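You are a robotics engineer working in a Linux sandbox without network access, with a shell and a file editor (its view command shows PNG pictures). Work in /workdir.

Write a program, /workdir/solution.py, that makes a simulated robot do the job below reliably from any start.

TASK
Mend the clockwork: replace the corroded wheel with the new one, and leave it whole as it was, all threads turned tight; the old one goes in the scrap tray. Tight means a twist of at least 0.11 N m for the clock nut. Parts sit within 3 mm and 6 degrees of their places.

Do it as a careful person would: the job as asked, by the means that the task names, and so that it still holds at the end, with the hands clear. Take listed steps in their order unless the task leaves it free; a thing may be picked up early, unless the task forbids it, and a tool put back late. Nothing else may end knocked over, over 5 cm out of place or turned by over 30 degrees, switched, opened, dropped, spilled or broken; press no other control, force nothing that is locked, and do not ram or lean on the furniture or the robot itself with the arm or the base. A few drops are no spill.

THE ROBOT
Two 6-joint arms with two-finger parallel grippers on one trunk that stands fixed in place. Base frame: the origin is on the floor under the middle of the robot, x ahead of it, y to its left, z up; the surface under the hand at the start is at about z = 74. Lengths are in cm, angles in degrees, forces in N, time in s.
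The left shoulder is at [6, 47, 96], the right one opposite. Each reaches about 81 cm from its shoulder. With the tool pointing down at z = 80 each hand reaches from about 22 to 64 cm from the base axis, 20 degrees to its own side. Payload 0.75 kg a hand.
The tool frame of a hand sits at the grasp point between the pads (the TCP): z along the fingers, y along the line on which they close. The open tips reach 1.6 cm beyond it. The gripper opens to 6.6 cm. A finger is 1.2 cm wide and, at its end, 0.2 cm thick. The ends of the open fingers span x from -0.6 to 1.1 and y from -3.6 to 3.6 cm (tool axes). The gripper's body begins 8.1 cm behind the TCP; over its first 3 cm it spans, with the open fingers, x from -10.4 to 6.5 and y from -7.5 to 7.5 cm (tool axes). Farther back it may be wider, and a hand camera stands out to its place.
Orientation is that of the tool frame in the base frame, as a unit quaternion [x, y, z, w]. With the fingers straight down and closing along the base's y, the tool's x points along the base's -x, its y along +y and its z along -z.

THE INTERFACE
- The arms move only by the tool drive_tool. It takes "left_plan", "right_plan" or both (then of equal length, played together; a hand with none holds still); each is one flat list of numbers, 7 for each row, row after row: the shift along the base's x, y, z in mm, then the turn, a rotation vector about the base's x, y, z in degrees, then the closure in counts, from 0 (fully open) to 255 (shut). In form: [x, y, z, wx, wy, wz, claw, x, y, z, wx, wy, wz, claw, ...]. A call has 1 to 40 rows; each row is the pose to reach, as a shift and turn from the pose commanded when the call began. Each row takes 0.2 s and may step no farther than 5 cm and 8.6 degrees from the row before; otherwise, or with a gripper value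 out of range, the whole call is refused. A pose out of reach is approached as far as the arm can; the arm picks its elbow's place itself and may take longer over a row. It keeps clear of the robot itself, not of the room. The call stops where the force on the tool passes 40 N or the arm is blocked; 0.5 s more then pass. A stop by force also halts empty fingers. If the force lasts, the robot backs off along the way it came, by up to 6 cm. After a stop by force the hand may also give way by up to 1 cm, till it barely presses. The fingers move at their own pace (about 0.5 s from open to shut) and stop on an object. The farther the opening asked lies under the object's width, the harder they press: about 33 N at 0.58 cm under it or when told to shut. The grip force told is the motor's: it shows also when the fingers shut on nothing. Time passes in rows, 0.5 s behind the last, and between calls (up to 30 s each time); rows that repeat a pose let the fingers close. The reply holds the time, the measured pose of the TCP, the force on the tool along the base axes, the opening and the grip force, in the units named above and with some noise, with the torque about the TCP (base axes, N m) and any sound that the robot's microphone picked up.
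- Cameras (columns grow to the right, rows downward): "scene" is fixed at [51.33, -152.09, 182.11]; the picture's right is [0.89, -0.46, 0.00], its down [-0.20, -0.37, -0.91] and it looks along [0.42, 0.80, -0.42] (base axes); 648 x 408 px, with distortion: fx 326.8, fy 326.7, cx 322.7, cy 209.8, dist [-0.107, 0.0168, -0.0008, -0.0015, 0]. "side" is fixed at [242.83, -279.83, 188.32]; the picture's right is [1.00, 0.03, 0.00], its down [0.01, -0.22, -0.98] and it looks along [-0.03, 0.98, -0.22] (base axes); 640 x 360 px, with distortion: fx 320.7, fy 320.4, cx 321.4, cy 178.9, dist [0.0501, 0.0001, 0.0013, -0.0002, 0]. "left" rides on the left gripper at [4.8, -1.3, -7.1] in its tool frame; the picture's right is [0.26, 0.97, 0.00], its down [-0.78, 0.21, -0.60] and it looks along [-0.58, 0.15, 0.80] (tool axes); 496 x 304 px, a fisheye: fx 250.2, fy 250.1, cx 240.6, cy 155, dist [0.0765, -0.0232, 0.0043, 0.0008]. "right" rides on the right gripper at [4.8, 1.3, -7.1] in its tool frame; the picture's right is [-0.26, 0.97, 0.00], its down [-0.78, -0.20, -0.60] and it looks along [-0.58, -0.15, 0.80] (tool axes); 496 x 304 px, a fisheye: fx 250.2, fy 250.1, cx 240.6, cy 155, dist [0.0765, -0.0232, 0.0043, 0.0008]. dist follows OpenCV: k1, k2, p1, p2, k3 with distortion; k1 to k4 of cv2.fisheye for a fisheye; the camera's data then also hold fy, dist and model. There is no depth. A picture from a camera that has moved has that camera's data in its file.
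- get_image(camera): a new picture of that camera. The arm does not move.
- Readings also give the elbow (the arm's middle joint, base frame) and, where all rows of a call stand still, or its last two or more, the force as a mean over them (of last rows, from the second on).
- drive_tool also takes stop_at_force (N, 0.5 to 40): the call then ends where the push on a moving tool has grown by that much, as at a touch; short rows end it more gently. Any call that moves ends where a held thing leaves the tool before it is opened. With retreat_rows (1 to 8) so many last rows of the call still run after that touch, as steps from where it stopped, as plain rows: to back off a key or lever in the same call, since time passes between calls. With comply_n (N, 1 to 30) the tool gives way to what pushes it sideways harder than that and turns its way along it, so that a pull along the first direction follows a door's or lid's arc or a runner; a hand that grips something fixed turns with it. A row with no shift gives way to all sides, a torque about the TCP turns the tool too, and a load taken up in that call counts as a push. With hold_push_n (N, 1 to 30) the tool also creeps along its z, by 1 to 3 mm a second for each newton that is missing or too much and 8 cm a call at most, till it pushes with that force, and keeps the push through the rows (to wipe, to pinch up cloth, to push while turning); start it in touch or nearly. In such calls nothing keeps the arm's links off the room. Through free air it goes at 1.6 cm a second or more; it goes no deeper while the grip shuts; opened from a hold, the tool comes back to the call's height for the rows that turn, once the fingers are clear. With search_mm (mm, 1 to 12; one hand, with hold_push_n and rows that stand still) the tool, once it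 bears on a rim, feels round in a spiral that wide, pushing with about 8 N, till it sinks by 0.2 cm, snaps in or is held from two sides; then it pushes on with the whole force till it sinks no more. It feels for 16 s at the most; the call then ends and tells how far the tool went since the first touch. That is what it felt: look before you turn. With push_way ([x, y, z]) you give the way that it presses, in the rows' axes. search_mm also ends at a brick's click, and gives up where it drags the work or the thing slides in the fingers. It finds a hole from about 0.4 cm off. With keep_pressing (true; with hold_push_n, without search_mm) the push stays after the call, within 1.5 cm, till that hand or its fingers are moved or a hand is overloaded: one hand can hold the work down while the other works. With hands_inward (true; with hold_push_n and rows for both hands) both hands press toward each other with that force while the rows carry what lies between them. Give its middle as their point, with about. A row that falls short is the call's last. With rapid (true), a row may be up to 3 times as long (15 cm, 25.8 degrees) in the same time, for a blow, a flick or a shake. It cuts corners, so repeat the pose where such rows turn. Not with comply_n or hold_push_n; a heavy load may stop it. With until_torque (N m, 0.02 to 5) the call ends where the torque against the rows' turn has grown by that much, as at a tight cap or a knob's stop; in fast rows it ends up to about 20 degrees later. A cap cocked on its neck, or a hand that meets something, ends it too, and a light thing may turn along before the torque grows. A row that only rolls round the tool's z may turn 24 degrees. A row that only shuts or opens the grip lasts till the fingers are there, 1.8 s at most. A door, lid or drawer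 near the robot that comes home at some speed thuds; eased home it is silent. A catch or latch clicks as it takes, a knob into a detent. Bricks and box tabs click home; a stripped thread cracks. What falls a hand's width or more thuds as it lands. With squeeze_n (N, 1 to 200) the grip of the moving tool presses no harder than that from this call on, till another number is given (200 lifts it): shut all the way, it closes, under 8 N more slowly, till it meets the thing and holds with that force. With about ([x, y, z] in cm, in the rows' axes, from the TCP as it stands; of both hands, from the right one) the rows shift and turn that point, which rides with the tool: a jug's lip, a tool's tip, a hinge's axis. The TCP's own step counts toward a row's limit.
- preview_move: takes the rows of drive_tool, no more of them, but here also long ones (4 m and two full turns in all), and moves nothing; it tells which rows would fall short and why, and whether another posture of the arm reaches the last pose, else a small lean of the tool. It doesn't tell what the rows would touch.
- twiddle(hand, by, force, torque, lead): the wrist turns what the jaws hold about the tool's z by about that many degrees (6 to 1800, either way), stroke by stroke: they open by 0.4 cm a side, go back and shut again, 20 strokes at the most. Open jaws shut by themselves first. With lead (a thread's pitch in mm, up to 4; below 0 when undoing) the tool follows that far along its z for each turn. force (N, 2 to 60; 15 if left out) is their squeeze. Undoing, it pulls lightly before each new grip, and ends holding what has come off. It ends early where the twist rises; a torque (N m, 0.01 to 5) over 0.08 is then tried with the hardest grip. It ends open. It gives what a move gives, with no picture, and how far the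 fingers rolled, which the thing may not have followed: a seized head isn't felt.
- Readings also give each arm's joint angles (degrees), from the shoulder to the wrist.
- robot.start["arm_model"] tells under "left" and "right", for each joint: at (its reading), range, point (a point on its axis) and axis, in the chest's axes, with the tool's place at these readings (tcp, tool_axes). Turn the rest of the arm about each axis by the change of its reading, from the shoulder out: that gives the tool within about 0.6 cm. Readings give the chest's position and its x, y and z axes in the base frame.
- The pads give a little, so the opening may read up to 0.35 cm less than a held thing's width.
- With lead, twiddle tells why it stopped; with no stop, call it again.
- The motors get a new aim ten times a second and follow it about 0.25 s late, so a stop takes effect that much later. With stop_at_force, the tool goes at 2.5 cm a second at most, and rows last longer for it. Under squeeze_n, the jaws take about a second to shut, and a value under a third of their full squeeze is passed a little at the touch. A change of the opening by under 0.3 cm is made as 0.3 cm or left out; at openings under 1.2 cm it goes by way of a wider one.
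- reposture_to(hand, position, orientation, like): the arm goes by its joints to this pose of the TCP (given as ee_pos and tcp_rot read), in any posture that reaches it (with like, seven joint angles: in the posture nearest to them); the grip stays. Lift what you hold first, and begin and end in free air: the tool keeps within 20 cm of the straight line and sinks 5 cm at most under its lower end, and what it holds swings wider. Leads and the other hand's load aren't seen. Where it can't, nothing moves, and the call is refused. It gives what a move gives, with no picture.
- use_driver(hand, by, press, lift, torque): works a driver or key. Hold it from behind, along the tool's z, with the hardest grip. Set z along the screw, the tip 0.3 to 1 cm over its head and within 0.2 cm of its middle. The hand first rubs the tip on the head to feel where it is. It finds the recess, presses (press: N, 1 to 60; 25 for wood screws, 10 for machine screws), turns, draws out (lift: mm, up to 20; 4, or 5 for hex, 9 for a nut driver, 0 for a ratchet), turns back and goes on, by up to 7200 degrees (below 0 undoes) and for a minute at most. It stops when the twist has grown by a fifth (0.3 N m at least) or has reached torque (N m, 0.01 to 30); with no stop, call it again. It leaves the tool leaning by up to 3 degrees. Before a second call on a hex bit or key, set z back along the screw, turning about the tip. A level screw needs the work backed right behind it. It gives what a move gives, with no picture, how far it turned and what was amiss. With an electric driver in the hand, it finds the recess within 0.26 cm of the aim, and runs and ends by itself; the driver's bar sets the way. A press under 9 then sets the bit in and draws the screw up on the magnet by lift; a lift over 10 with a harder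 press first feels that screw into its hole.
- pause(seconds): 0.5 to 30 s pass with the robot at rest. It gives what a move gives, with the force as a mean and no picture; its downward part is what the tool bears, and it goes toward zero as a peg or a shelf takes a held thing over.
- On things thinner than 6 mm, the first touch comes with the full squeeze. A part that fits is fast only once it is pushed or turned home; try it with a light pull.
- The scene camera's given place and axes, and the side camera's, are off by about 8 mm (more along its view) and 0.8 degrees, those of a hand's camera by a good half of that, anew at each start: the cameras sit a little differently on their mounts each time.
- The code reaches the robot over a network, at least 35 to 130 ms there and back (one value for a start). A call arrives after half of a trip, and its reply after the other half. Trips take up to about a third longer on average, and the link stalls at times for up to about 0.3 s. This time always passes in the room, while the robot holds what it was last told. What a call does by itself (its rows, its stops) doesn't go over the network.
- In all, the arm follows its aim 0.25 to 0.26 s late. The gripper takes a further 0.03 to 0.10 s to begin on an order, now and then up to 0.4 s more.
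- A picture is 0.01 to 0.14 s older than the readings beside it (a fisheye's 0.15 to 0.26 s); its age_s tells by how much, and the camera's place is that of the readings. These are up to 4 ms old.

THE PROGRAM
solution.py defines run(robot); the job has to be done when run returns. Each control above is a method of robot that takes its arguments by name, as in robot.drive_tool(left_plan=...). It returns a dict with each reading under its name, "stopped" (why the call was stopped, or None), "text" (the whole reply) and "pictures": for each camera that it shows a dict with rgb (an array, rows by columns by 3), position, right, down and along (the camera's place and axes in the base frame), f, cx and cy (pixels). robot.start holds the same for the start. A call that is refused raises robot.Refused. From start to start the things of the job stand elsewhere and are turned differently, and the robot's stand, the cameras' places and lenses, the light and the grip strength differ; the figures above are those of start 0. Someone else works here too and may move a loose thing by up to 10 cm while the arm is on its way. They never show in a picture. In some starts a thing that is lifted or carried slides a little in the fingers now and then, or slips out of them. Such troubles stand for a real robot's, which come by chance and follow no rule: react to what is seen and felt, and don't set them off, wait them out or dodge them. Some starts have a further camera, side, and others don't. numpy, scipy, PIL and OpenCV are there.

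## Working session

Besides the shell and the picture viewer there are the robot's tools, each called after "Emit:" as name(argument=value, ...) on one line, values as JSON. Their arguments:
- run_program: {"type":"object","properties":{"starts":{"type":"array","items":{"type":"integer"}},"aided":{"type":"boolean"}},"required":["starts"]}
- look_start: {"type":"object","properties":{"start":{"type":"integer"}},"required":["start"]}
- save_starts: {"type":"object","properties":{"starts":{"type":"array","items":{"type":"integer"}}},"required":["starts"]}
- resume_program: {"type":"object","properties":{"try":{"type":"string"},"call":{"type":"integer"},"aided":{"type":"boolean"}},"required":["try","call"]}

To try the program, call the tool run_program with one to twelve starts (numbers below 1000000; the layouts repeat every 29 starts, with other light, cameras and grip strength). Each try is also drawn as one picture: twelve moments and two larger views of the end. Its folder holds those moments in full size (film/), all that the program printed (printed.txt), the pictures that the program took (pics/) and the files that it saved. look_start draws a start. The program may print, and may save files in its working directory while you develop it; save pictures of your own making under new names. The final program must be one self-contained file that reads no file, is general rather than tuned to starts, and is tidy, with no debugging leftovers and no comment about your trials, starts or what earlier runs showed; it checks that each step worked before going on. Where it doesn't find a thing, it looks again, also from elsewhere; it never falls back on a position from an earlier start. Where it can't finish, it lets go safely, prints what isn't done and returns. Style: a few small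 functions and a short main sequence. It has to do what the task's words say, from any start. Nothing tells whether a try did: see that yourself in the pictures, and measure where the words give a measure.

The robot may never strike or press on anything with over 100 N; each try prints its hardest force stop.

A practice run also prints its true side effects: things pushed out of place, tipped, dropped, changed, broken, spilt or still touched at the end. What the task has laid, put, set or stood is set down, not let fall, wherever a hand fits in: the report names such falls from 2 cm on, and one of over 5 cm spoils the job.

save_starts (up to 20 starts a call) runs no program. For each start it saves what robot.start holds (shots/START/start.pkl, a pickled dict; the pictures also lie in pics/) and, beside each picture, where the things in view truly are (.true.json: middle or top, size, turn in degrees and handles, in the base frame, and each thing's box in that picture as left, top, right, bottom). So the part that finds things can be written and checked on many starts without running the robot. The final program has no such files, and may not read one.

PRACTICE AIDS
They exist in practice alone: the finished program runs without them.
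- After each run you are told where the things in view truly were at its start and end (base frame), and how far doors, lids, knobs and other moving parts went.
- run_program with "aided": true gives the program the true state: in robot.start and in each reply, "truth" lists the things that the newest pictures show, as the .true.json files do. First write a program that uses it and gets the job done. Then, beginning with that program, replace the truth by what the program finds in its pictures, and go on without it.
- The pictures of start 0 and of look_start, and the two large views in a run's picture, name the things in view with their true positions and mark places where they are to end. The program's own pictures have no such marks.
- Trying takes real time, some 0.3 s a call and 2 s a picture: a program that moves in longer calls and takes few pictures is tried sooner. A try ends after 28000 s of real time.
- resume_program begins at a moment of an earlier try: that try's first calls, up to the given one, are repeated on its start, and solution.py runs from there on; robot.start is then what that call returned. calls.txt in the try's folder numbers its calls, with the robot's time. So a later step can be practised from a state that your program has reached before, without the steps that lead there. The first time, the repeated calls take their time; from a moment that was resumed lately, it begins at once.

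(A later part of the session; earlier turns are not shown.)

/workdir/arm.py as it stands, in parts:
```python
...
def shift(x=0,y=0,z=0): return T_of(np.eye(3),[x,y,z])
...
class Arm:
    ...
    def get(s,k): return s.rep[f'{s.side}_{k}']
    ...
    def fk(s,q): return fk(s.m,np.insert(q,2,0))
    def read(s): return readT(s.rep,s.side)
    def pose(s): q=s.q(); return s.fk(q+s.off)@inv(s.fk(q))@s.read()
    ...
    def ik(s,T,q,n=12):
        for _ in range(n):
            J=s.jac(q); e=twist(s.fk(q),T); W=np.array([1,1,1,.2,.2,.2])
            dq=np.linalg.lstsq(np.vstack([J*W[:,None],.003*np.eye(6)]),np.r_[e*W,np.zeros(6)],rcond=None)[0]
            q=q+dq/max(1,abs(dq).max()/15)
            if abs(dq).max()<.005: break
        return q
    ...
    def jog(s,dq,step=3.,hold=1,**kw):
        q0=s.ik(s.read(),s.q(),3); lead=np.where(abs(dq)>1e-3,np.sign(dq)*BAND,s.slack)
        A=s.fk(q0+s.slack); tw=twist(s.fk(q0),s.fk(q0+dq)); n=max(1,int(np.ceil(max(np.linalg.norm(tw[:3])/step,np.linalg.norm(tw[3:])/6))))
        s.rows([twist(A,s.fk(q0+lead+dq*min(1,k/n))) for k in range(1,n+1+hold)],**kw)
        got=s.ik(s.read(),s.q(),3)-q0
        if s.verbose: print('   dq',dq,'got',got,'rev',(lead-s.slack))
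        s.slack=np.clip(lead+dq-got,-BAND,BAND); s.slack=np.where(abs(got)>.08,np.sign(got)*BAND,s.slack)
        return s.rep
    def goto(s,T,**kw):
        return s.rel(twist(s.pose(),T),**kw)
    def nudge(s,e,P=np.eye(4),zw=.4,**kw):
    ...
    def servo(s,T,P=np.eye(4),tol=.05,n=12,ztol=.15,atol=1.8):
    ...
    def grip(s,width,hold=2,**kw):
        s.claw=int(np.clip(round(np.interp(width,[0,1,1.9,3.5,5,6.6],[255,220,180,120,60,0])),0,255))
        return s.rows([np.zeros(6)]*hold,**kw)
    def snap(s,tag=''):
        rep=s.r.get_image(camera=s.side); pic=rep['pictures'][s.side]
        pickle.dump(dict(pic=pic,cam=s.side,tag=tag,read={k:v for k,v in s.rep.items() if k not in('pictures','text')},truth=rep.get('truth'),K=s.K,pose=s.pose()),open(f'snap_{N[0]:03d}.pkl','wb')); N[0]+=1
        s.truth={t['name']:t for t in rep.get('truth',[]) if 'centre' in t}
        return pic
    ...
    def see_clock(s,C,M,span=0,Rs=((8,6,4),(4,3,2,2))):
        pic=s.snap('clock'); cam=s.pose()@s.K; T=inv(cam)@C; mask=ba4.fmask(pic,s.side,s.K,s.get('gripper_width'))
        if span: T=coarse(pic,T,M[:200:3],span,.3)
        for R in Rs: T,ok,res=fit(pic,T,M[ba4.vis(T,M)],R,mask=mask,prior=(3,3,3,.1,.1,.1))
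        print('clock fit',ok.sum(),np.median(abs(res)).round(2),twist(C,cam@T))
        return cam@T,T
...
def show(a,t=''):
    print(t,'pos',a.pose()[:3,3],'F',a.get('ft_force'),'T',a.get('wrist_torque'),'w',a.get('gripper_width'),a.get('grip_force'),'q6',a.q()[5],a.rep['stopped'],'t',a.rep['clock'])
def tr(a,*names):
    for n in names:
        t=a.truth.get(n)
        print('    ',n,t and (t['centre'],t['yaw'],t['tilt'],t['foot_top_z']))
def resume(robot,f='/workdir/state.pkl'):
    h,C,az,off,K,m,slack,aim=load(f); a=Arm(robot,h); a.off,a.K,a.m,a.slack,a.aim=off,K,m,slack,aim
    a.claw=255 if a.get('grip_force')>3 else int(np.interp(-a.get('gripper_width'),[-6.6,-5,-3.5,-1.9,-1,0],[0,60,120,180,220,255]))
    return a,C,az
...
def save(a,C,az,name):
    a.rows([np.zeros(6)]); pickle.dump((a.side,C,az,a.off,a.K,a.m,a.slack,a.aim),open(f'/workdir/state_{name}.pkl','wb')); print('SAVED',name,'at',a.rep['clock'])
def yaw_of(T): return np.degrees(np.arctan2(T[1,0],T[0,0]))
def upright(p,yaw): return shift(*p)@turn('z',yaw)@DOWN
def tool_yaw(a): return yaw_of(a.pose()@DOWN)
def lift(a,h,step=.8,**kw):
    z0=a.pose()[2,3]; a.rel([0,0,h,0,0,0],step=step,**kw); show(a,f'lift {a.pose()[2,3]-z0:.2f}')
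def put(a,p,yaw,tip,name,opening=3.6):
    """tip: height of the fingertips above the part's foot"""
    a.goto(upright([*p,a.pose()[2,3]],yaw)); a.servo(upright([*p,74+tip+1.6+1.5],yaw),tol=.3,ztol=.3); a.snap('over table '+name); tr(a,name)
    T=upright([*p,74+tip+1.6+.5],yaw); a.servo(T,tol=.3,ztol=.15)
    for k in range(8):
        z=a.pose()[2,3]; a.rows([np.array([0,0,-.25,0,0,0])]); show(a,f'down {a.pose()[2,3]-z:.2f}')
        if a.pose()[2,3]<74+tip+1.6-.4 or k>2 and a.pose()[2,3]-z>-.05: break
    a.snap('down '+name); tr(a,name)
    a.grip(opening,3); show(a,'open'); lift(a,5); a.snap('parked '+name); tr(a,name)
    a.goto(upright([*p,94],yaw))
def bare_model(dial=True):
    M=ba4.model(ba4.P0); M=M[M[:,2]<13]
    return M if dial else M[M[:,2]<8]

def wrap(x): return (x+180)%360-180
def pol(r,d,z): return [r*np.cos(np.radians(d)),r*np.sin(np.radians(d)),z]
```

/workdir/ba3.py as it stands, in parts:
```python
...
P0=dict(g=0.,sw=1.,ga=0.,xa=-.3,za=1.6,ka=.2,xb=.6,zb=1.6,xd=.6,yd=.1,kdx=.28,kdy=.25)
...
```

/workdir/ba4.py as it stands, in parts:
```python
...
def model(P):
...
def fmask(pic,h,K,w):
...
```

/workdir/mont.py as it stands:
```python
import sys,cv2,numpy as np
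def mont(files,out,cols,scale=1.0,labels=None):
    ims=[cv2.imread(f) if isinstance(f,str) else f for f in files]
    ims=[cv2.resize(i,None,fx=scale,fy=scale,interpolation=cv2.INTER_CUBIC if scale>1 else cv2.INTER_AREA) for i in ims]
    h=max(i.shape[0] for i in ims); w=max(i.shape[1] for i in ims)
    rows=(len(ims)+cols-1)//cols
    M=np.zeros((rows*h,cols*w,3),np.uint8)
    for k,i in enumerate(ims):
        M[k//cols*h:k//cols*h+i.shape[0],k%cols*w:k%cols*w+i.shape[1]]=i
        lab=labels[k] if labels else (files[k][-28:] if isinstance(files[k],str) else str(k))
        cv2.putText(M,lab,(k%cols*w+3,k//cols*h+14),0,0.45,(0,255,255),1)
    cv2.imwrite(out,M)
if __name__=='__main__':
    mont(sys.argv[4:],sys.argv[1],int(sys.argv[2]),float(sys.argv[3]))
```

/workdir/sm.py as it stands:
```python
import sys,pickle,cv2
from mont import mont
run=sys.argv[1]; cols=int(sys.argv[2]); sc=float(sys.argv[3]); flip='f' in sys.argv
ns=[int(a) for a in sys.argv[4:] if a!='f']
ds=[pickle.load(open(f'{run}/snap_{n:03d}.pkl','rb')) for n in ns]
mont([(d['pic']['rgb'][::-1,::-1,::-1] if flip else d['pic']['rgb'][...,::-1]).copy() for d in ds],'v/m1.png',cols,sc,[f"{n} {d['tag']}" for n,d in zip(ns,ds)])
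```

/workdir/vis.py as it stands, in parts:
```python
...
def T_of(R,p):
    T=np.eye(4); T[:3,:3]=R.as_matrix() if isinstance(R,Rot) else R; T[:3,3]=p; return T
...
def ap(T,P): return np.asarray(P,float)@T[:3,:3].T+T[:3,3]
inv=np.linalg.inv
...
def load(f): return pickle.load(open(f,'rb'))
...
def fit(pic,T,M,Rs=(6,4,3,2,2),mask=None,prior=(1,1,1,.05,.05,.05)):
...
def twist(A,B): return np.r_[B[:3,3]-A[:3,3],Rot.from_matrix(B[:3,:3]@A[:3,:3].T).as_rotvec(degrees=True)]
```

Emit:
resume_program(try="016_start3", call=151, aided=true)

```text
start 3: the program ran to its end; ended at 230 s after 24 calls; force stops 0; side effects: dial ring is still touched; picture: runs/018_start3/film.png
truly, at the start (base frame, cm): clock movement middle [43.0, -9.1, 80.8], turned -108.0 degrees; hour wheel middle [43.0, -9.1, 83.3], turned -108.0 degrees; new wheel middle [37.1, 14.3, 74.9], turned -37.0 degrees; dial ring middle [43.6, -9.3, 83.2], turned -108.0 degrees; minute hand middle [46.1, -10.1, 85.8], turned -108.0 degrees; hour hand middle [45.2, -9.8, 84.7], turned -108.0 degrees; clock nut middle [43.0, -9.1, 87.1], turned -108.0 degrees; corroded wheel middle [41.1, -5.4, 81.7], turned -108.0 degrees; scrap tray top [52.0, -36.0, 74.4], turned -90.0 degrees; scrap tray middle [52.0, -36.0, 75.2], turned -90.0 degrees
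truly, at the end (base frame, cm): clock movement middle [42.8, -9.3, 80.8], turned -108.0 degrees; hour wheel middle [42.7, -9.3, 83.3], turned -110.0 degrees; new wheel middle [37.1, 14.3, 74.9], turned -37.0 degrees; dial ring middle [43.4, -9.5, 84.0], turned -108.0 degrees; minute hand middle [41.8, -54.0, 74.5], turned -81.0 degrees; hour hand middle [32.9, -50.5, 74.5], turned -91.0 degrees; clock nut middle [45.6, -50.7, 74.7], turned -30.0 degrees; corroded wheel middle [40.9, -5.5, 81.7], turned -108.0 degrees; scrap tray top [52.0, -36.0, 74.4], turned -90.0 degrees; scrap tray middle [52.0, -36.0, 75.2], turned -90.0 degrees; leaflet middle [71.3, -25.0, 87.3], turned -92.0 degrees
  servo 2.7/-18/1.2 0.7/-1/0.1
clock fit 155 0.11 [ 0.   -0.05  0.05  0.04 -0.15 -0.11]
  servo 0.5/-82/0.1 2.8/1/0.4 0.7/0/0.9
grip pos [ 39.79 -14.13  83.34] F [-1.2, -1.5, -0.1] T [-0.06, 0.06, -0.04] w 3.11 23.1 q6 72.4 None t 219.4
     dial ring ([43.6, -9.3, 83.3], -108.0, 0, [82.8, 83.7])
lift 0.04 pos [ 39.74 -14.14  83.38] F [-2.3, -1.5, -2.4] T [0.02, -0.03, -0.11] w 3.11 23.7 q6 72.4 None t 220.4
     dial ring ([43.6, -9.3, 83.3], -108.0, 0, [82.8, 83.8])
     clock movement ([43.0, -9.1, 80.8], -108.0, 0, [74.0, 87.6])
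lift 0.16 pos [ 39.72 -14.17  83.53] F [1.7, 1.7, -3.9] T [-0.15, 0.0, -0.15] w 3.11 23.0 q6 72.6 None t 221.5
     dial ring ([43.6, -9.3, 83.3], -108.0, 1, [82.7, 84.0])
     clock movement ([43.0, -9.1, 80.8], -108.0, 0, [74.0, 87.6])
lift 0.36 pos [ 39.74 -14.17  83.89] F [2.6, 2.0, -5.1] T [-0.19, 0.01, -0.21] w 3.11 23.1 q6 72.7 None t 222.6
     dial ring ([43.6, -9.3, 83.5], -108.0, 3, [82.5, 84.5])
     clock movement ([43.0, -9.1, 80.8], -108.0, 0, [74.0, 87.6])
lift 0.24 pos [ 39.76 -14.17  84.13] F [3.4, 3.2, -6.3] T [-0.19, -0.04, -0.17] w 3.11 22.9 q6 72.6 None t 223.6
     dial ring ([43.6, -9.3, 83.7], -108.0, 4, [82.4, 84.9])
     clock movement ([43.0, -9.1, 80.8], -108.0, 0, [74.0, 87.6])
lift 0.58 pos [ 39.81 -14.19  84.71] F [4.8, 3.5, -8.3] T [-0.14, -0.13, -0.09] w 3.11 23.2 q6 72.6 None t 224.7
     dial ring ([43.6, -9.3, 84.0], -108.0, 6, [82.3, 85.8])
     clock movement ([43.0, -9.1, 80.8], -108.0, 0, [74.0, 87.6])
lift 0.14 pos [ 39.55 -14.32  84.85] F [5.5, 5.1, -24.5] T [-0.12, -0.29, -0.25] w 3.11 23.3 q6 72.6 None t 226.0
     dial ring ([43.4, -9.5, 84.0], -108.0, 7, [82.2, 85.9])
     clock movement ([42.8, -9.3, 80.8], -108.0, 0, [74.0, 87.6])
     hour wheel ([42.7, -9.3, 83.3], -110.0, 0, [81.5, 85.1])
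 pos [ 39.55 -14.32  84.86] F [6.2, 5.1, -25.2] T [-0.1, -0.29, -0.32] w 3.11 22.9 q6 72.6 None t 228.6
     dial ring ([43.4, -9.5, 84.0], -108.0, 7, [82.2, 85.9])
SAVED dialheld at 229.5
```

```bash
cd /workdir; cat > an3.py <<'EOF'
from arm import *
import sys
run=sys.argv[1]
ds=[load(f) for f in sorted(glob.glob(f'runs/{run}/snap*.pkl'))][:10]
M=ba4.model(ba4.P0); D=M[(M[:,2]>9)&(M[:,2]<13)]; B=M[M[:,2]<8]
h,C,az,off,K,m,slack,aim=load('state_hands.pkl')
T=None
for d in ds:
    cam=d['pose']@K; pic=d['pic']; mask=ba4.fmask(pic,h,K,d['read'][h+'_gripper_width'])
    if T is None or 'pre' in d['tag']: T=inv(cam)@C
    for R in ((8,6,4),(4,3,2,2)): T,ok,res=fit(pic,T,D[ba4.vis(T,D)],R,mask=mask,prior=(3,3,3,.1,.1,.1))
    if 'pre' in d['tag']: P0=d['pose']; T0=T
    if 'pre' in d['tag'] or 'dial' in d['tag']:
        G=shift(0,0,9.25); print(d['tag'],ok.sum(),np.median(abs(res)).round(2),'tool',twist(P0,d['pose']),'dial in tool',twist(K@T0@G,K@T@G),'dial',twist(C@G,cam@T@G))
EOF
python3 an3.py 018_start3; python3 an3.py 017_start3; python3 sm.py runs/018_start3 2 1.5 2 4 6 8
```

```text
dial pre 61 0.1 tool [0. 0. 0. 0. 0. 0.] dial in tool [0. 0. 0. 0. 0. 0.] dial [ 0.04 -0.11 -0.05 -0.08 -0.36  0.11]
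dial gripped 50 0.28 tool [-0.01  0.02  0.01 -0.19  0.17 -0.11] dial in tool [-0.05 -0.05  0.4   3.39  0.33  0.49] dial [ 0.06 -0.16 -0.46 -3.09  1.72 -0.48]
dial lifting 50 0.28 tool [-0.06  0.01  0.05 -0.24  0.42 -0.21] dial in tool [-0.04 -0.05  0.43  3.64  0.26  0.37] dial [ 0.   -0.18 -0.47 -3.4   2.04 -0.45]
dial lifting 50 0.25 tool [-0.07 -0.01  0.21 -0.43  0.6  -0.3 ] dial in tool [-0.02 -0.04  0.43  3.64  0.65  0.26] dial [-0.02 -0.2  -0.35 -3.39  2.56 -0.44]
dial lifting 50 0.26 tool [-0.06 -0.01  0.56 -0.82  0.94 -0.41] dial in tool [-0.02 -0.05  0.51  4.26  1.38  0.27] dial [ 0.01 -0.21 -0.13 -3.97  3.85 -0.57]
dial lifting 50 0.3 tool [-0.04 -0.02  0.8  -1.03  1.01 -0.38] dial in tool [-0.02 -0.04  0.6   5.05  2.29  0.23] dial [ 0.01 -0.21 -0.   -4.43  5.09 -0.52]
dial lifting 46 0.29 tool [ 0.01 -0.03  1.38 -1.02  1.02 -0.35] dial in tool [ 0.   -0.03  0.73  6.21  4.41  0.11] dial [ 0.04 -0.21  0.45 -4.41  7.52 -0.42]
dial held 42 0.09 tool [-0.25 -0.17  1.52 -1.62  1.89 -0.44] dial in tool [-0.02  0.01  0.46  3.02  3.28 -0.06] dial [-0.17 -0.33  0.75 -2.75  5.86 -0.33]
dial held 41 0.09 tool [-0.25 -0.17  1.53 -1.62  1.89 -0.44] dial in tool [-0.03  0.01  0.48  3.07  3.15 -0.76] dial [-0.17 -0.33  0.74 -2.84  5.79  0.37]
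dial pre 67 0.18 tool [0. 0. 0. 0. 0. 0.] dial in tool [0. 0. 0. 0. 0. 0.] dial [ 0.01 -0.11  0.03  0.43  0.04 -0.  ]
dial gripped 52 0.16 tool [ 0. -0.  0. -0. -0.  0.] dial in tool [ 0.03  0.04  0.01  0.15  0.02 -0.17] dial [ 0.   -0.07  0.02  0.3   0.13  0.17]
dial lifting 52 0.16 tool [-0.03 -0.03  0.17 -0.31  0.2  -0.34] dial in tool [ 0.05  0.04  0.03  0.29  0.04 -0.35] dial [-0.02 -0.1   0.13 -0.11  0.42  0.01]
dial lifting 54 0.17 tool [-0.03 -0.03  0.39 -0.58  0.51 -0.32] dial in tool [ 0.07  0.04  0.13  1.03  0.6  -0.48] dial [-0.04 -0.1   0.2  -0.78  1.58  0.15]
dial lifting 55 0.18 tool [-0.03 -0.04  0.52 -0.66  0.66 -0.41] dial in tool [ 0.07  0.05  0.2   1.51  0.71 -0.48] dial [-0.04 -0.11  0.25 -1.24  2.03  0.05]
dial lifting 62 0.14 tool [-0.   -0.01  0.97 -0.68  0.56 -0.38] dial in tool [ 0.09  0.05  0.37  3.02  2.08 -0.61] dial [-0.04 -0.08  0.54 -1.95  3.85  0.19]
dial held 12 0.11 tool [-0.07  0.11  5.98 -0.73  1.02 -0.07] dial in tool [-0.49 -0.16  0.59 -7.17  8.74  0.11] dial [ 0.27 -0.4   5.3  10.08  5.53 -0.42]
over table dial ring 6 0.09 tool [ -8.08 -25.42  -7.26  -0.1    0.94  -0.07] dial in tool [ -0.93  -1.37   0.35 -15.59  12.29  -0.06] dial [ -7.9  -27.18  -7.63  19.82   4.74  -0.32]
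```

View /workdir/v/m1.png

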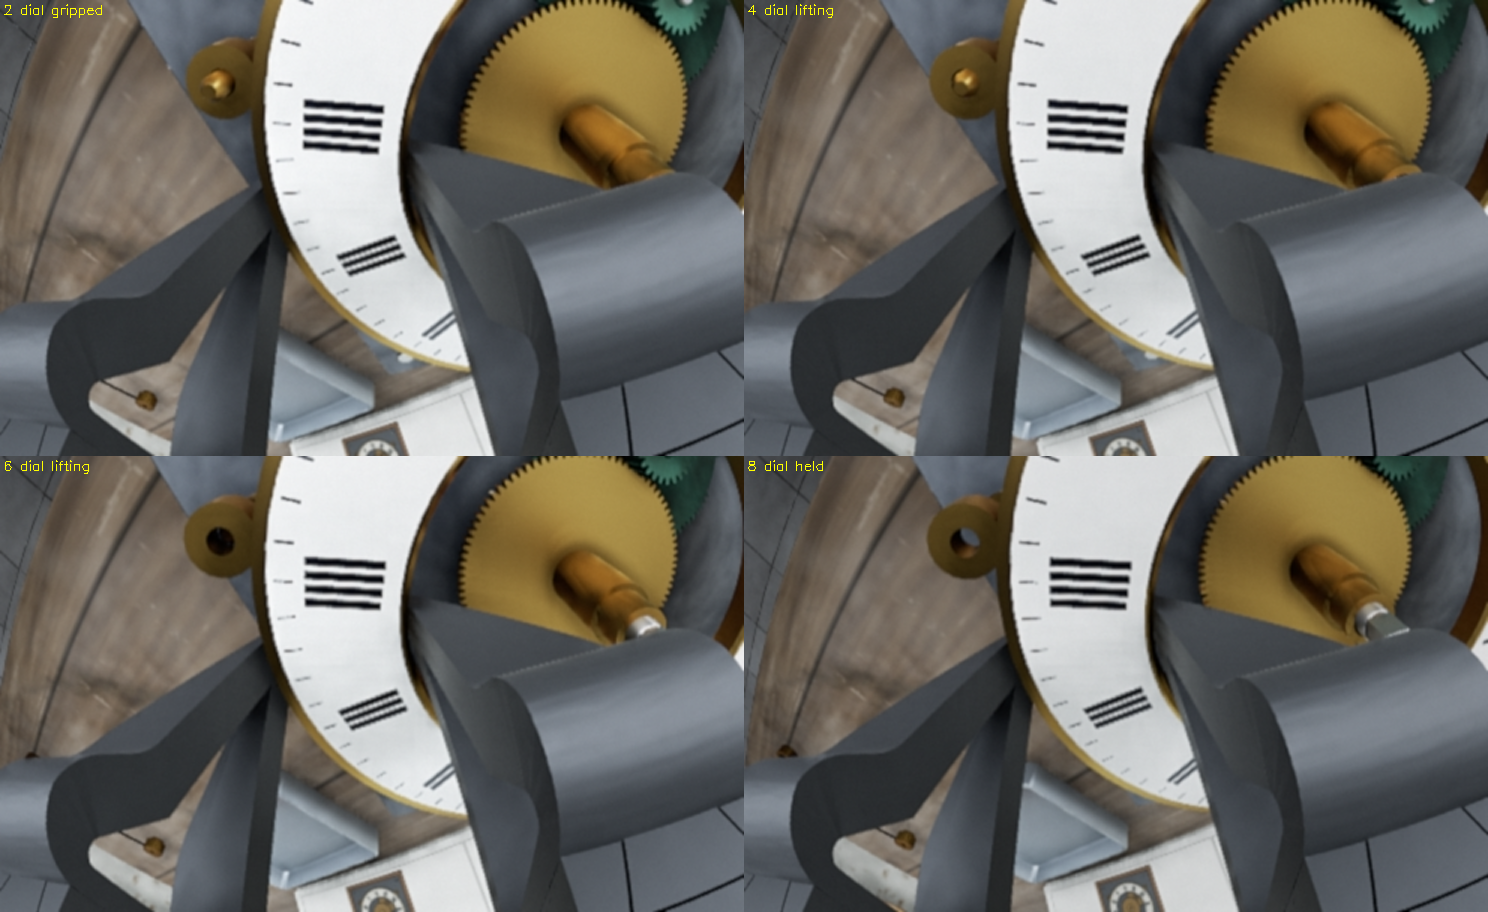

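```bash
cd /workdir; cat >> arm.py <<'EOF'
def step(a,dp=(0,0,0),dr=(0,0,0),**kw):
    """slack-compensated relative move, base axes"""
    q=a.q()+a.off; T=a.fk(q); T2=T_of(Rot.from_rotvec(dr,degrees=True).as_matrix()@T[:3,:3],T[:3,3]+dp)
    dq=a.ik(T2,q)-q; P=a.pose(); a.jog(np.where(abs(dq)>.04,dq,0),**kw); return twist(P,a.pose())
EOF
cat > solution.py <<'EOF'
import sys,time; sys.path.insert(0,'/workdir')
from arm import *
def run(robot):
    a,C,az=resume(robot,'/workdir/state_hands.pkl')
    M=bare_model()
    ang=270; y=yaw_of(C)+ang-90; print('roll',wrap(y-az))
    a.grip(4.6)
    a.goto(upright(ap(C,pol(6.42,ang,20)),y)); a.servo(upright(ap(C,pol(6.42,ang,17.5)),y),tol=.3,ztol=.3); C,_=a.see_clock(C,M)
    a.servo(upright(ap(C,pol(6.42,ang,9.9)),y),tol=.1,ztol=.1,atol=.8); a.snap('dial pre'); a.grip(0,3,squeeze_n=200); show(a,'grip'); a.snap('dial gripped'); tr(a,'dial ring')
    save(a,C,az,'dialgrip')
    P0=a.pose(); ax=P0[:3,0]; sg=np.sign(np.cross(ax,C[:3,3]-P0[:3,3])[2])
    for k in range(4):
        step(a,dr=ax*sg*.8); print('tool',twist(P0,a.pose()),twist(P0,a.pose())[3:]@P0[:3,:3]); show(a); a.snap('dial tilting'); tr(a,'dial ring')
    for k in range(7):
        step(a,dp=(0,0,.3)); print('tool',twist(P0,a.pose()),twist(P0,a.pose())[3:]@P0[:3,:3]); show(a); a.snap('dial lifting'); tr(a,'dial ring')
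        if a.get('ft_force')[2]<-15: break
    save(a,C,az,'dialheld')
EOF
```

```text
(no output)
```

Emit:
resume_program(try="016_start3", call=151, aided=true)

```text
start 3: the program ran to its end; ended at 236 s after 34 calls; force stops 0; side effects: dial ring is still touched; picture: runs/019_start3/film.png
truly, at the start (base frame, cm): clock movement middle [43.0, -9.1, 80.8], turned -108.0 degrees; hour wheel middle [43.0, -9.1, 83.3], turned -108.0 degrees; new wheel middle [37.1, 14.3, 74.9], turned -37.0 degrees; dial ring middle [43.6, -9.3, 83.2], turned -108.0 degrees; minute hand middle [46.1, -10.1, 85.8], turned -108.0 degrees; hour hand middle [45.2, -9.8, 84.7], turned -108.0 degrees; clock nut middle [43.0, -9.1, 87.1], turned -108.0 degrees; corroded wheel middle [41.1, -5.4, 81.7], turned -108.0 degrees; scrap tray top [52.0, -36.0, 74.4], turned -90.0 degrees; scrap tray middle [52.0, -36.0, 75.2], turned -90.0 degrees
truly, at the end (base frame, cm): clock movement middle [43.0, -9.1, 80.8], turned -108.0 degrees; hour wheel middle [43.0, -9.1, 83.3], turned -109.0 degrees; new wheel middle [37.1, 14.3, 74.9], turned -37.0 degrees; dial ring middle [43.4, -9.4, 85.0], turned -110.0 degrees; minute hand middle [41.8, -54.0, 74.5], turned -81.0 degrees; hour hand middle [32.9, -50.5, 74.5], turned -91.0 degrees; clock nut middle [45.6, -50.7, 74.7], turned -30.0 degrees; corroded wheel middle [41.1, -5.4, 81.7], turned -108.0 degrees; scrap tray top [52.0, -36.0, 74.4], turned -90.0 degrees; scrap tray middle [52.0, -36.0, 75.2], turned -90.0 degrees; leaflet middle [71.3, -25.0, 87.3], turned -92.0 degrees
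7])
SAVED dialgrip at 223.0
tool [-0.03 -0.01 -0.02 -0.04 -0.72  0.08] [ 0.7  -0.18 -0.07]
 pos [36.58 -6.29 83.88] F [3.3, 4.5, -0.2] T [0.04, 0.2, 0.24] w 3.11 22.9 q6 -19.3 None t 224.0
     dial ring ([43.6, -9.3, 83.3], -108.0, 1, [82.8, 83.9])
tool [-0.04 -0.01 -0.01 -0.28 -1.17  0.08] [ 1.2  -0.09 -0.08]
 pos [36.57 -6.29 83.88] F [2.5, 3.3, -2.2] T [0.13, 0.16, 0.22] w 3.11 22.7 q6 -18.9 None t 225.1
     dial ring ([43.6, -9.3, 83.4], -108.0, 1, [82.8, 84.0])
tool [-0.05 -0.01 -0.05 -0.67 -1.99  0.15] [ 2.1   0.03 -0.14]
 pos [36.57 -6.29 83.85] F [2.8, 3.6, 0.1] T [-0.02, 0.23, 0.24] w 3.11 23.2 q6 -18.2 None t 226.2
     dial ring ([43.6, -9.3, 83.5], -108.0, 2, [82.7, 84.2])
tool [-0.06 -0.   -0.07 -1.05 -2.82  0.31] [ 3.01  0.14 -0.3 ]
 pos [36.55 -6.29 83.83] F [2.3, 4.6, -0.3] T [0.02, 0.18, 0.21] w 3.11 22.8 q6 -17.4 None t 227.3
     dial ring ([43.6, -9.3, 83.6], -108.0, 3, [82.7, 84.5])
tool [-0.07 -0.01 -0.05 -1.12 -2.73  0.16] [ 2.94  0.23 -0.14]
 pos [36.54 -6.3  83.85] F [3.0, 3.0, -4.6] T [0.11, 0.1, 0.16] w 3.11 23.9 q6 -17.4 None t 228.4
     dial ring ([43.6, -9.3, 83.6], -108.0, 3, [82.7, 84.5])
tool [-0.11 -0.03  0.13 -1.11 -2.72  0.17] [ 2.93  0.23 -0.15]
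 pos [36.51 -6.31 84.03] F [0.8, 2.1, -5.9] T [0.11, 0.14, 0.24] w 3.11 22.8 q6 -17.4 None t 229.5
     dial ring ([43.6, -9.3, 83.7], -108.0, 3, [82.7, 84.7])
tool [-0.11  0.    0.36 -1.27 -2.69  0.18] [ 2.95  0.39 -0.17]
 pos [36.51 -6.28 84.26] F [1.2, 1.2, -6.5] T [0.16, 0.17, 0.25] w 3.11 23.0 q6 -17.5 None t 230.6
     dial ring ([43.6, -9.3, 83.9], -108.0, 3, [82.9, 84.9])
tool [-0.13 -0.01  0.7  -1.27 -2.69  0.36] [ 2.95  0.38 -0.35]
 pos [36.48 -6.29 84.6 ] F [1.5, 1.4, -5.5] T [0.13, 0.13, 0.2] w 3.11 22.3 q6 -17.6 None t 231.6
     dial ring ([43.6, -9.3, 84.2], -108.0, 3, [83.2, 85.2])
tool [-0.15  0.03  1.06 -1.01 -2.64  0.38] [ 2.83  0.15 -0.36]
 pos [36.46 -6.25 84.96] F [1.1, 1.9, -4.8] T [0.07, 0.1, 0.16] w 3.11 23.0 q6 -17.6 None t 232.7
     dial ring ([43.5, -9.4, 84.5], -109.0, 4, [83.3, 85.7])
tool [-0.22  0.09  1.33 -1.01 -2.64  0.39] [ 2.82  0.15 -0.38]
 pos [36.39 -6.19 85.23] F [0.3, 1.3, -5.4] T [0.07, 0.11, 0.14] w 3.11 23.4 q6 -17.6 None t 233.8
     dial ring ([43.4, -9.4, 84.7], -109.0, 5, [83.4, 86.0])
tool [-0.22  0.09  1.61 -1.14 -2.44  0.26] [ 2.67  0.34 -0.24]
 pos [36.4  -6.19 85.51] F [0.8, 2.4, -4.9] T [0.07, 0.12, 0.1] w 3.11 23.0 q6 -17.6 None t 234.9
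     dial ring ([43.4, -9.4, 85.0], -110.0, 5, [83.6, 86.3])
SAVED dialheld at 235.8
```

```bash
cd /workdir; head -12 runs/019_start3/printed.txt; python3 sm.py runs/019_start3 3 1 0 1 2 4 6 8 10 12 13
```

```text
roll 26.528086313632315
  servo 1.0/-16/2.2 3.4/3/0.8 1.4/-2/1.0
clock fit 225 0.19 [-0.13  0.15  0.1  -0.15 -0.11  0.1 ]
  servo 3.4/-77/1.0 2.0/-1/0.2 1.0/1/0.5
grip pos [36.61 -6.28 83.9 ] F [-3.0, -1.9, 3.4] T [-0.07, 0.0, 0.11] w 3.11 23.7 q6 -19.7 None t 222.2
     dial ring ([43.6, -9.3, 83.2], -108.0, 0, [82.8, 83.7])
SAVED dialgrip at 223.0
tool [-0.03 -0.01 -0.02 -0.04 -0.72  0.08] [ 0.7  -0.18 -0.07]
 pos [36.58 -6.29 83.88] F [3.3, 4.5, -0.2] T [0.04, 0.2, 0.24] w 3.11 22.9 q6 -19.3 None t 224.0
     dial ring ([43.6, -9.3, 83.3], -108.0, 1, [82.8, 83.9])
tool [-0.04 -0.01 -0.01 -0.28 -1.17  0.08] [ 1.2  -0.09 -0.08]
 pos [36.57 -6.29 83.88] F [2.5, 3.3, -2.2] T [0.13, 0.16, 0.22] w 3.11 22.7 q6 -18.9 None t 225.1
```

View /workdir/v/m1.png

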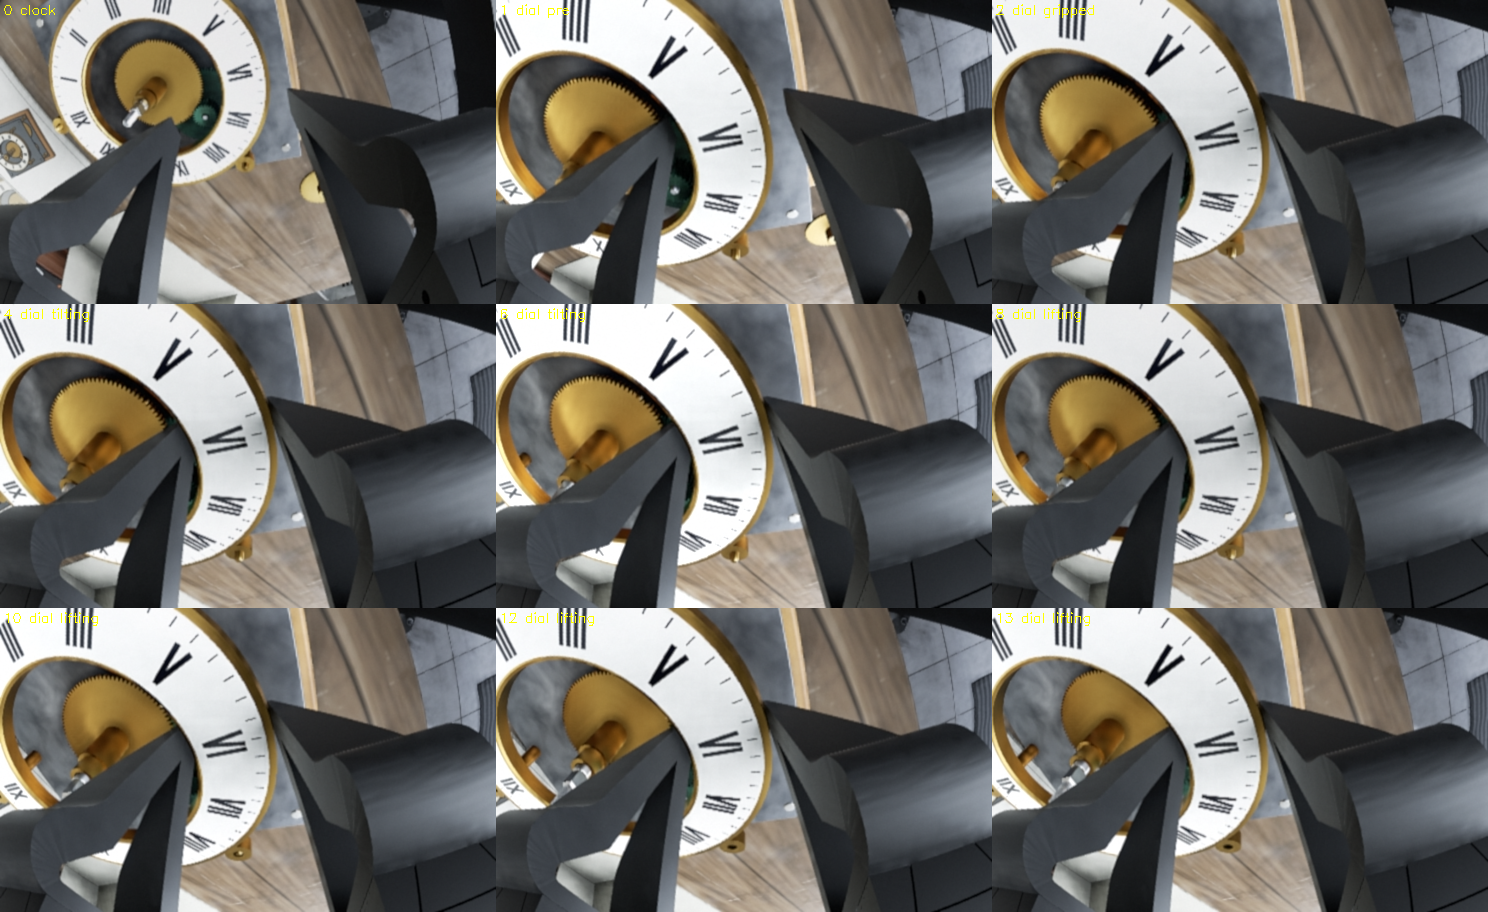

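```bash
cd /workdir; grep -v 'stops so far' runs/017_start3/printed.txt | sed -n 70,90p; python3 sm.py runs/017_start3 3 1 13 15 19 21 23 24 25 27 29
```

```text
     hour wheel ([42.9, -9.2, 86.5], -115.0, 3, [84.5, 88.5])
     clock movement ([43.0, -9.1, 80.8], -108.0, 0, [74.0, 87.6])
     corroded wheel ([41.1, -5.4, 81.7], -108.0, 0, [80.8, 82.5])
lift 0.96 pos [42.75 -8.45 89.5 ] F [1.1, 2.9, -3.3] T [0.06, -0.06, -0.05] w 1.44 23.0 q6 0.0 None t 263.4
     hour wheel ([42.9, -9.2, 87.5], -116.0, 4, [85.4, 89.6])
     clock movement ([43.0, -9.1, 80.8], -108.0, 0, [74.0, 87.6])
     corroded wheel ([41.1, -5.4, 81.7], -108.0, 0, [80.8, 82.5])
lift 0.78 pos [42.65 -8.53 90.28] F [0.0, 1.0, -3.3] T [0.07, -0.06, -0.04] w 1.44 23.1 q6 0.0 None t 264.8
     hour wheel ([42.8, -9.3, 88.3], -116.0, 4, [86.2, 90.4])
     clock movement ([43.0, -9.1, 80.8], -108.0, 0, [74.0, 87.6])
     corroded wheel ([41.1, -5.4, 81.7], -108.0, 0, [80.8, 82.5])
lift 0.93 pos [42.73 -8.42 91.21] F [0.6, 1.2, -3.1] T [0.09, -0.02, 0.0] w 1.44 22.3 q6 0.0 None t 266.1
     hour wheel ([42.9, -9.2, 89.2], -116.0, 4, [87.1, 91.3])
     clock movement ([43.0, -9.1, 80.8], -108.0, 0, [74.0, 87.6])
     corroded wheel ([41.1, -5.4, 81.7], -108.0, 0, [80.8, 82.5])
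lift 2.08 pos [42.85 -8.38 93.29] F [1.0, 2.3, -3.7] T [0.06, -0.03, -0.07] w 1.44 23.0 q6 0.0 None t 267.5
  servo 6.8/-159/2.0 3.8/2/0.7 0.6/0/1.1
     hour wheel ([34.8, -34.6, 77.2], -115.0, 5, [75.0, 79.3])
  servo 0.6/-10/1.1 1.0/-1/1.0
down -0.24 pos [ 35.14 -33.95  78.16] F [-2.0, 0.7, 1.5] T [-0.09, 0.09, -0.08] w 1.44 22.9 q6 -23.0 None t 274.6
down -0.22 pos [ 35.18 -33.93  77.94] F [-2.2, -0.1, 2.6] T [-0.05, 0.0, -0.04] w 1.44 23.1 q6 -23.0 None t 275.4
```

View /workdir/v/m1.png

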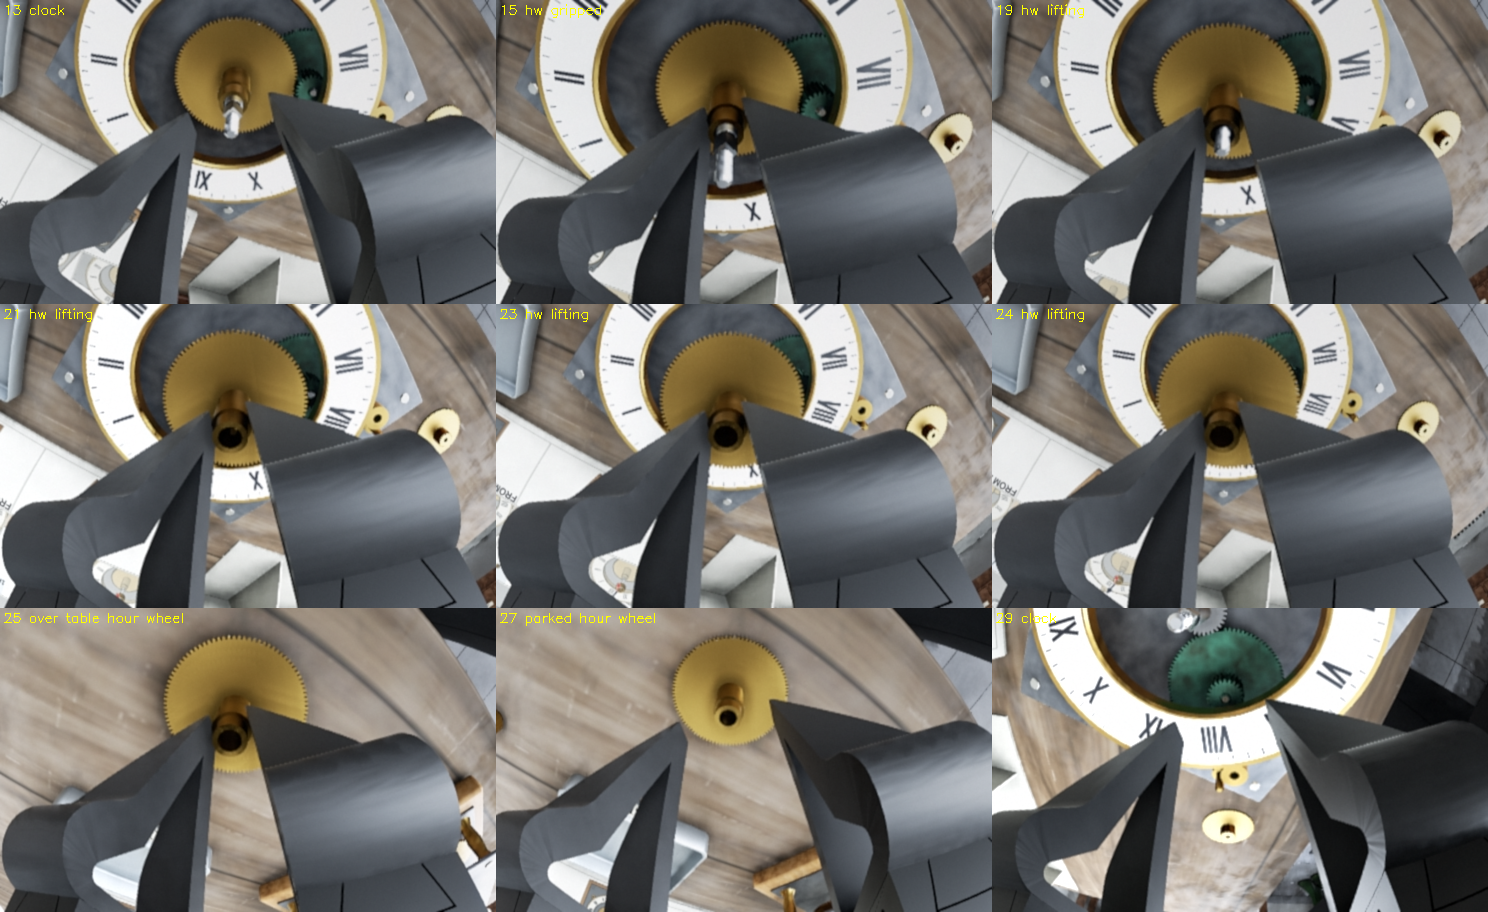

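```bash
cd /workdir; cat > zm.py <<'EOF'
import sys,pickle,cv2,numpy as np
from mont import mont
# usage: zm.py scale cols run:n:x:y:half ...
sc=float(sys.argv[1]); cols=int(sys.argv[2]); ims=[]; labs=[]
for a in sys.argv[3:]:
    r,n,x,y,h=a.split(':'); import glob; d=pickle.load(open(glob.glob(f'runs/{int(r):03d}_*')[0]+f'/snap_{int(n):03d}.pkl','rb')); x,y,h=int(x),int(y),int(h)
    im=cv2.getRectSubPix(d['pic']['rgb'],(2*h+1,2*h+1),(x,y))[...,::-1]
    ims.append(np.clip(255*(im/255.)**.75,0,255).astype(np.uint8)); labs.append(a+' '+d['tag'])
mont(ims,'v/m1.png',cols,sc,labs)
EOF
python3 zm.py 5 3 17:15:228:150:48 17:7:415:105:48 17:23:232:120:48 17:29:215:55:48 17:29:232:195:48 17:27:232:100:48
```

```text
(no output)
```

View /workdir/v/m1.png

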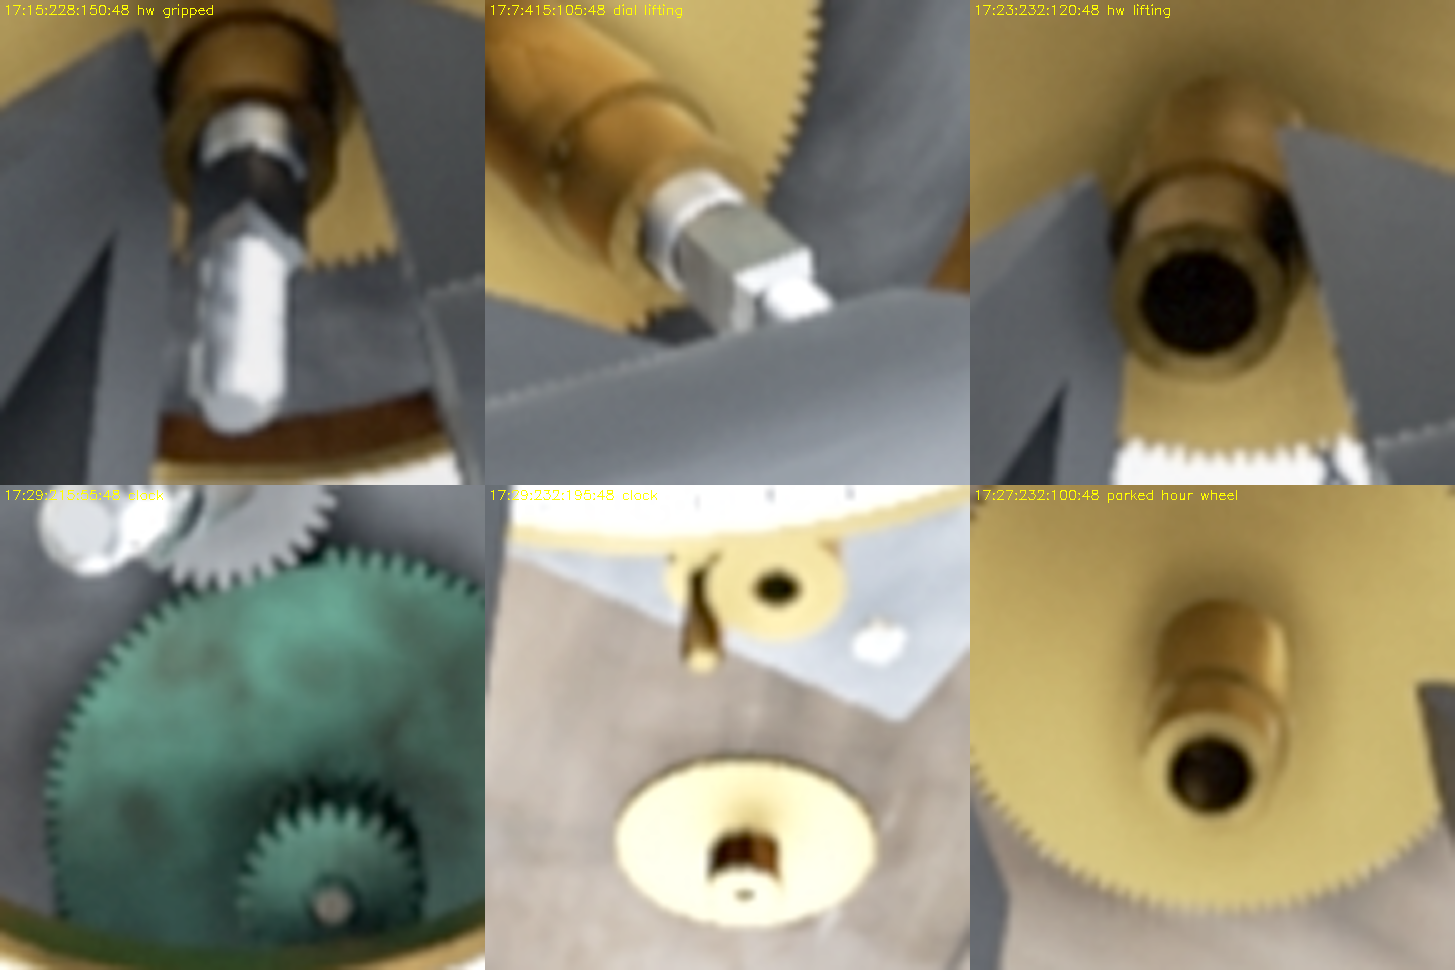

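```bash
cd /workdir; tail -2 runs/019_start3/calls.txt; python3 - <<'EOF'
import re
s=open('arm.py').read()
s=s.replace("""        if a.pose()[2,3]<74+tip+1.6-.4 or k>2 and a.pose()[2,3]-z>-.05: break""","""        if a.pose()[2,3]<74+tip+1.6-.15 or a.get('ft_force')[2]>7: break""")
s+='''
def descend(a,T,dz=.2,fmax=7,n=25,quiet=False):
    """go down to T in small steps, holding the line; stop on force"""
    log=[]
    for k in range(n):
        e=twist(a.pose(),T)
        if e[2]>-.03: break
        e[2]=max(e[2],-dz); a.nudge(e); e=twist(a.pose(),T); F=a.get('ft_force'); log.append(f'{-10*e[2]:.1f}({10*e[0]:.1f},{10*e[1]:.1f})F{F[2]:.0f}')
        if F[2]>fmax: break
    print('  descend',' '.join(log)); return -e[2]
def rise(a,h,dz=.4):
    T=shift(0,0,h)@a.pose(); log=[]
    for k in range(20):
        e=twist(a.pose(),T)
        if e[2]<.1: break
        e[2]=min(e[2],dz); a.nudge(e); e=twist(a.pose(),T); F=a.get('ft_force'); log.append(f'{-10*e[2]:.1f}({10*e[0]:.1f},{10*e[1]:.1f})F{F[2]:.0f}')
    print('  rise',' '.join(log))
'''
open('arm.py','w').write(s)
EOF
cat > solution.py <<'EOF'
import sys,time; sys.path.insert(0,'/workdir')
from arm import *
def run(robot):
    a,C,az=resume(robot,'/workdir/state_dialheld.pkl'); t0=time.time()
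    y=tool_yaw(a); d=a.pose()[:2,3]-C[:2,3]
    lift(a,8,1.5); a.snap('dial held')
    put(a,np.array([35,-34])+d,y,0.1,'dial ring',4.6); save(a,C,az,'dial')
    M=bare_model(False); y=az
    a.grip(3.2)
    a.goto(upright(ap(C,[0,0,20]),y)); a.servo(upright(ap(C,[0,0,17.5]),y),tol=.3,ztol=.3); C,_=a.see_clock(C,M)
    a.servo(upright(ap(C,[0,0,11.0]),y),tol=.08,ztol=.08); a.grip(0,3); show(a,'grip'); a.snap('hw gripped'); tr(a,'hour wheel')
    rise(a,6.8,.8); a.snap('hw lifted'); tr(a,'hour wheel'); lift(a,3,1.5)
    put(a,(35,-34),y,1.9,'hour wheel'); save(a,C,az,'hw')
    y=yaw_of(C)+45; y=min((y,y+180),key=lambda y:abs(wrap(y-az))); P=np.array([-2.94,-2.94,0])
    a.grip(3.4)
    a.goto(upright(ap(C,P+[0,0,20]),y)); a.servo(upright(ap(C,P+[0,0,17.5]),y),tol=.3,ztol=.3); C,_=a.see_clock(C,M)
    a.servo(upright(ap(C,P+[0,0,13]),y),tol=.15,ztol=.3); C,_=a.see_clock(C,M)
    a.servo(upright(ap(C,P+[0,0,9.1]),y),tol=.05,ztol=.08); a.snap('old pre'); a.grip(0,3); show(a,'grip'); a.snap('old gripped'); tr(a,'corroded wheel')
    T=a.pose(); rise(a,2.5); a.snap('old lifted'); tr(a,'corroded wheel','clock movement'); save(a,C,az,'oldheld')
    for dx,dy in ((0,0),(.1,0),(0,.1),(-.2,0)):
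        T2=T@shift(dx,dy,0); print('offset',dx,dy); a.servo(shift(0,0,2.3)@T2,tol=.04,ztol=.2); a.snap('old over'); tr(a,'corroded wheel')
        r=descend(a,T2); a.snap('old in'); tr(a,'corroded wheel','clock movement'); rise(a,2.5-r,.6)
    print('real',time.time()-t0)
EOF
```

```text
184 235.0 s get_image
185 235.8 s drive_tool
```

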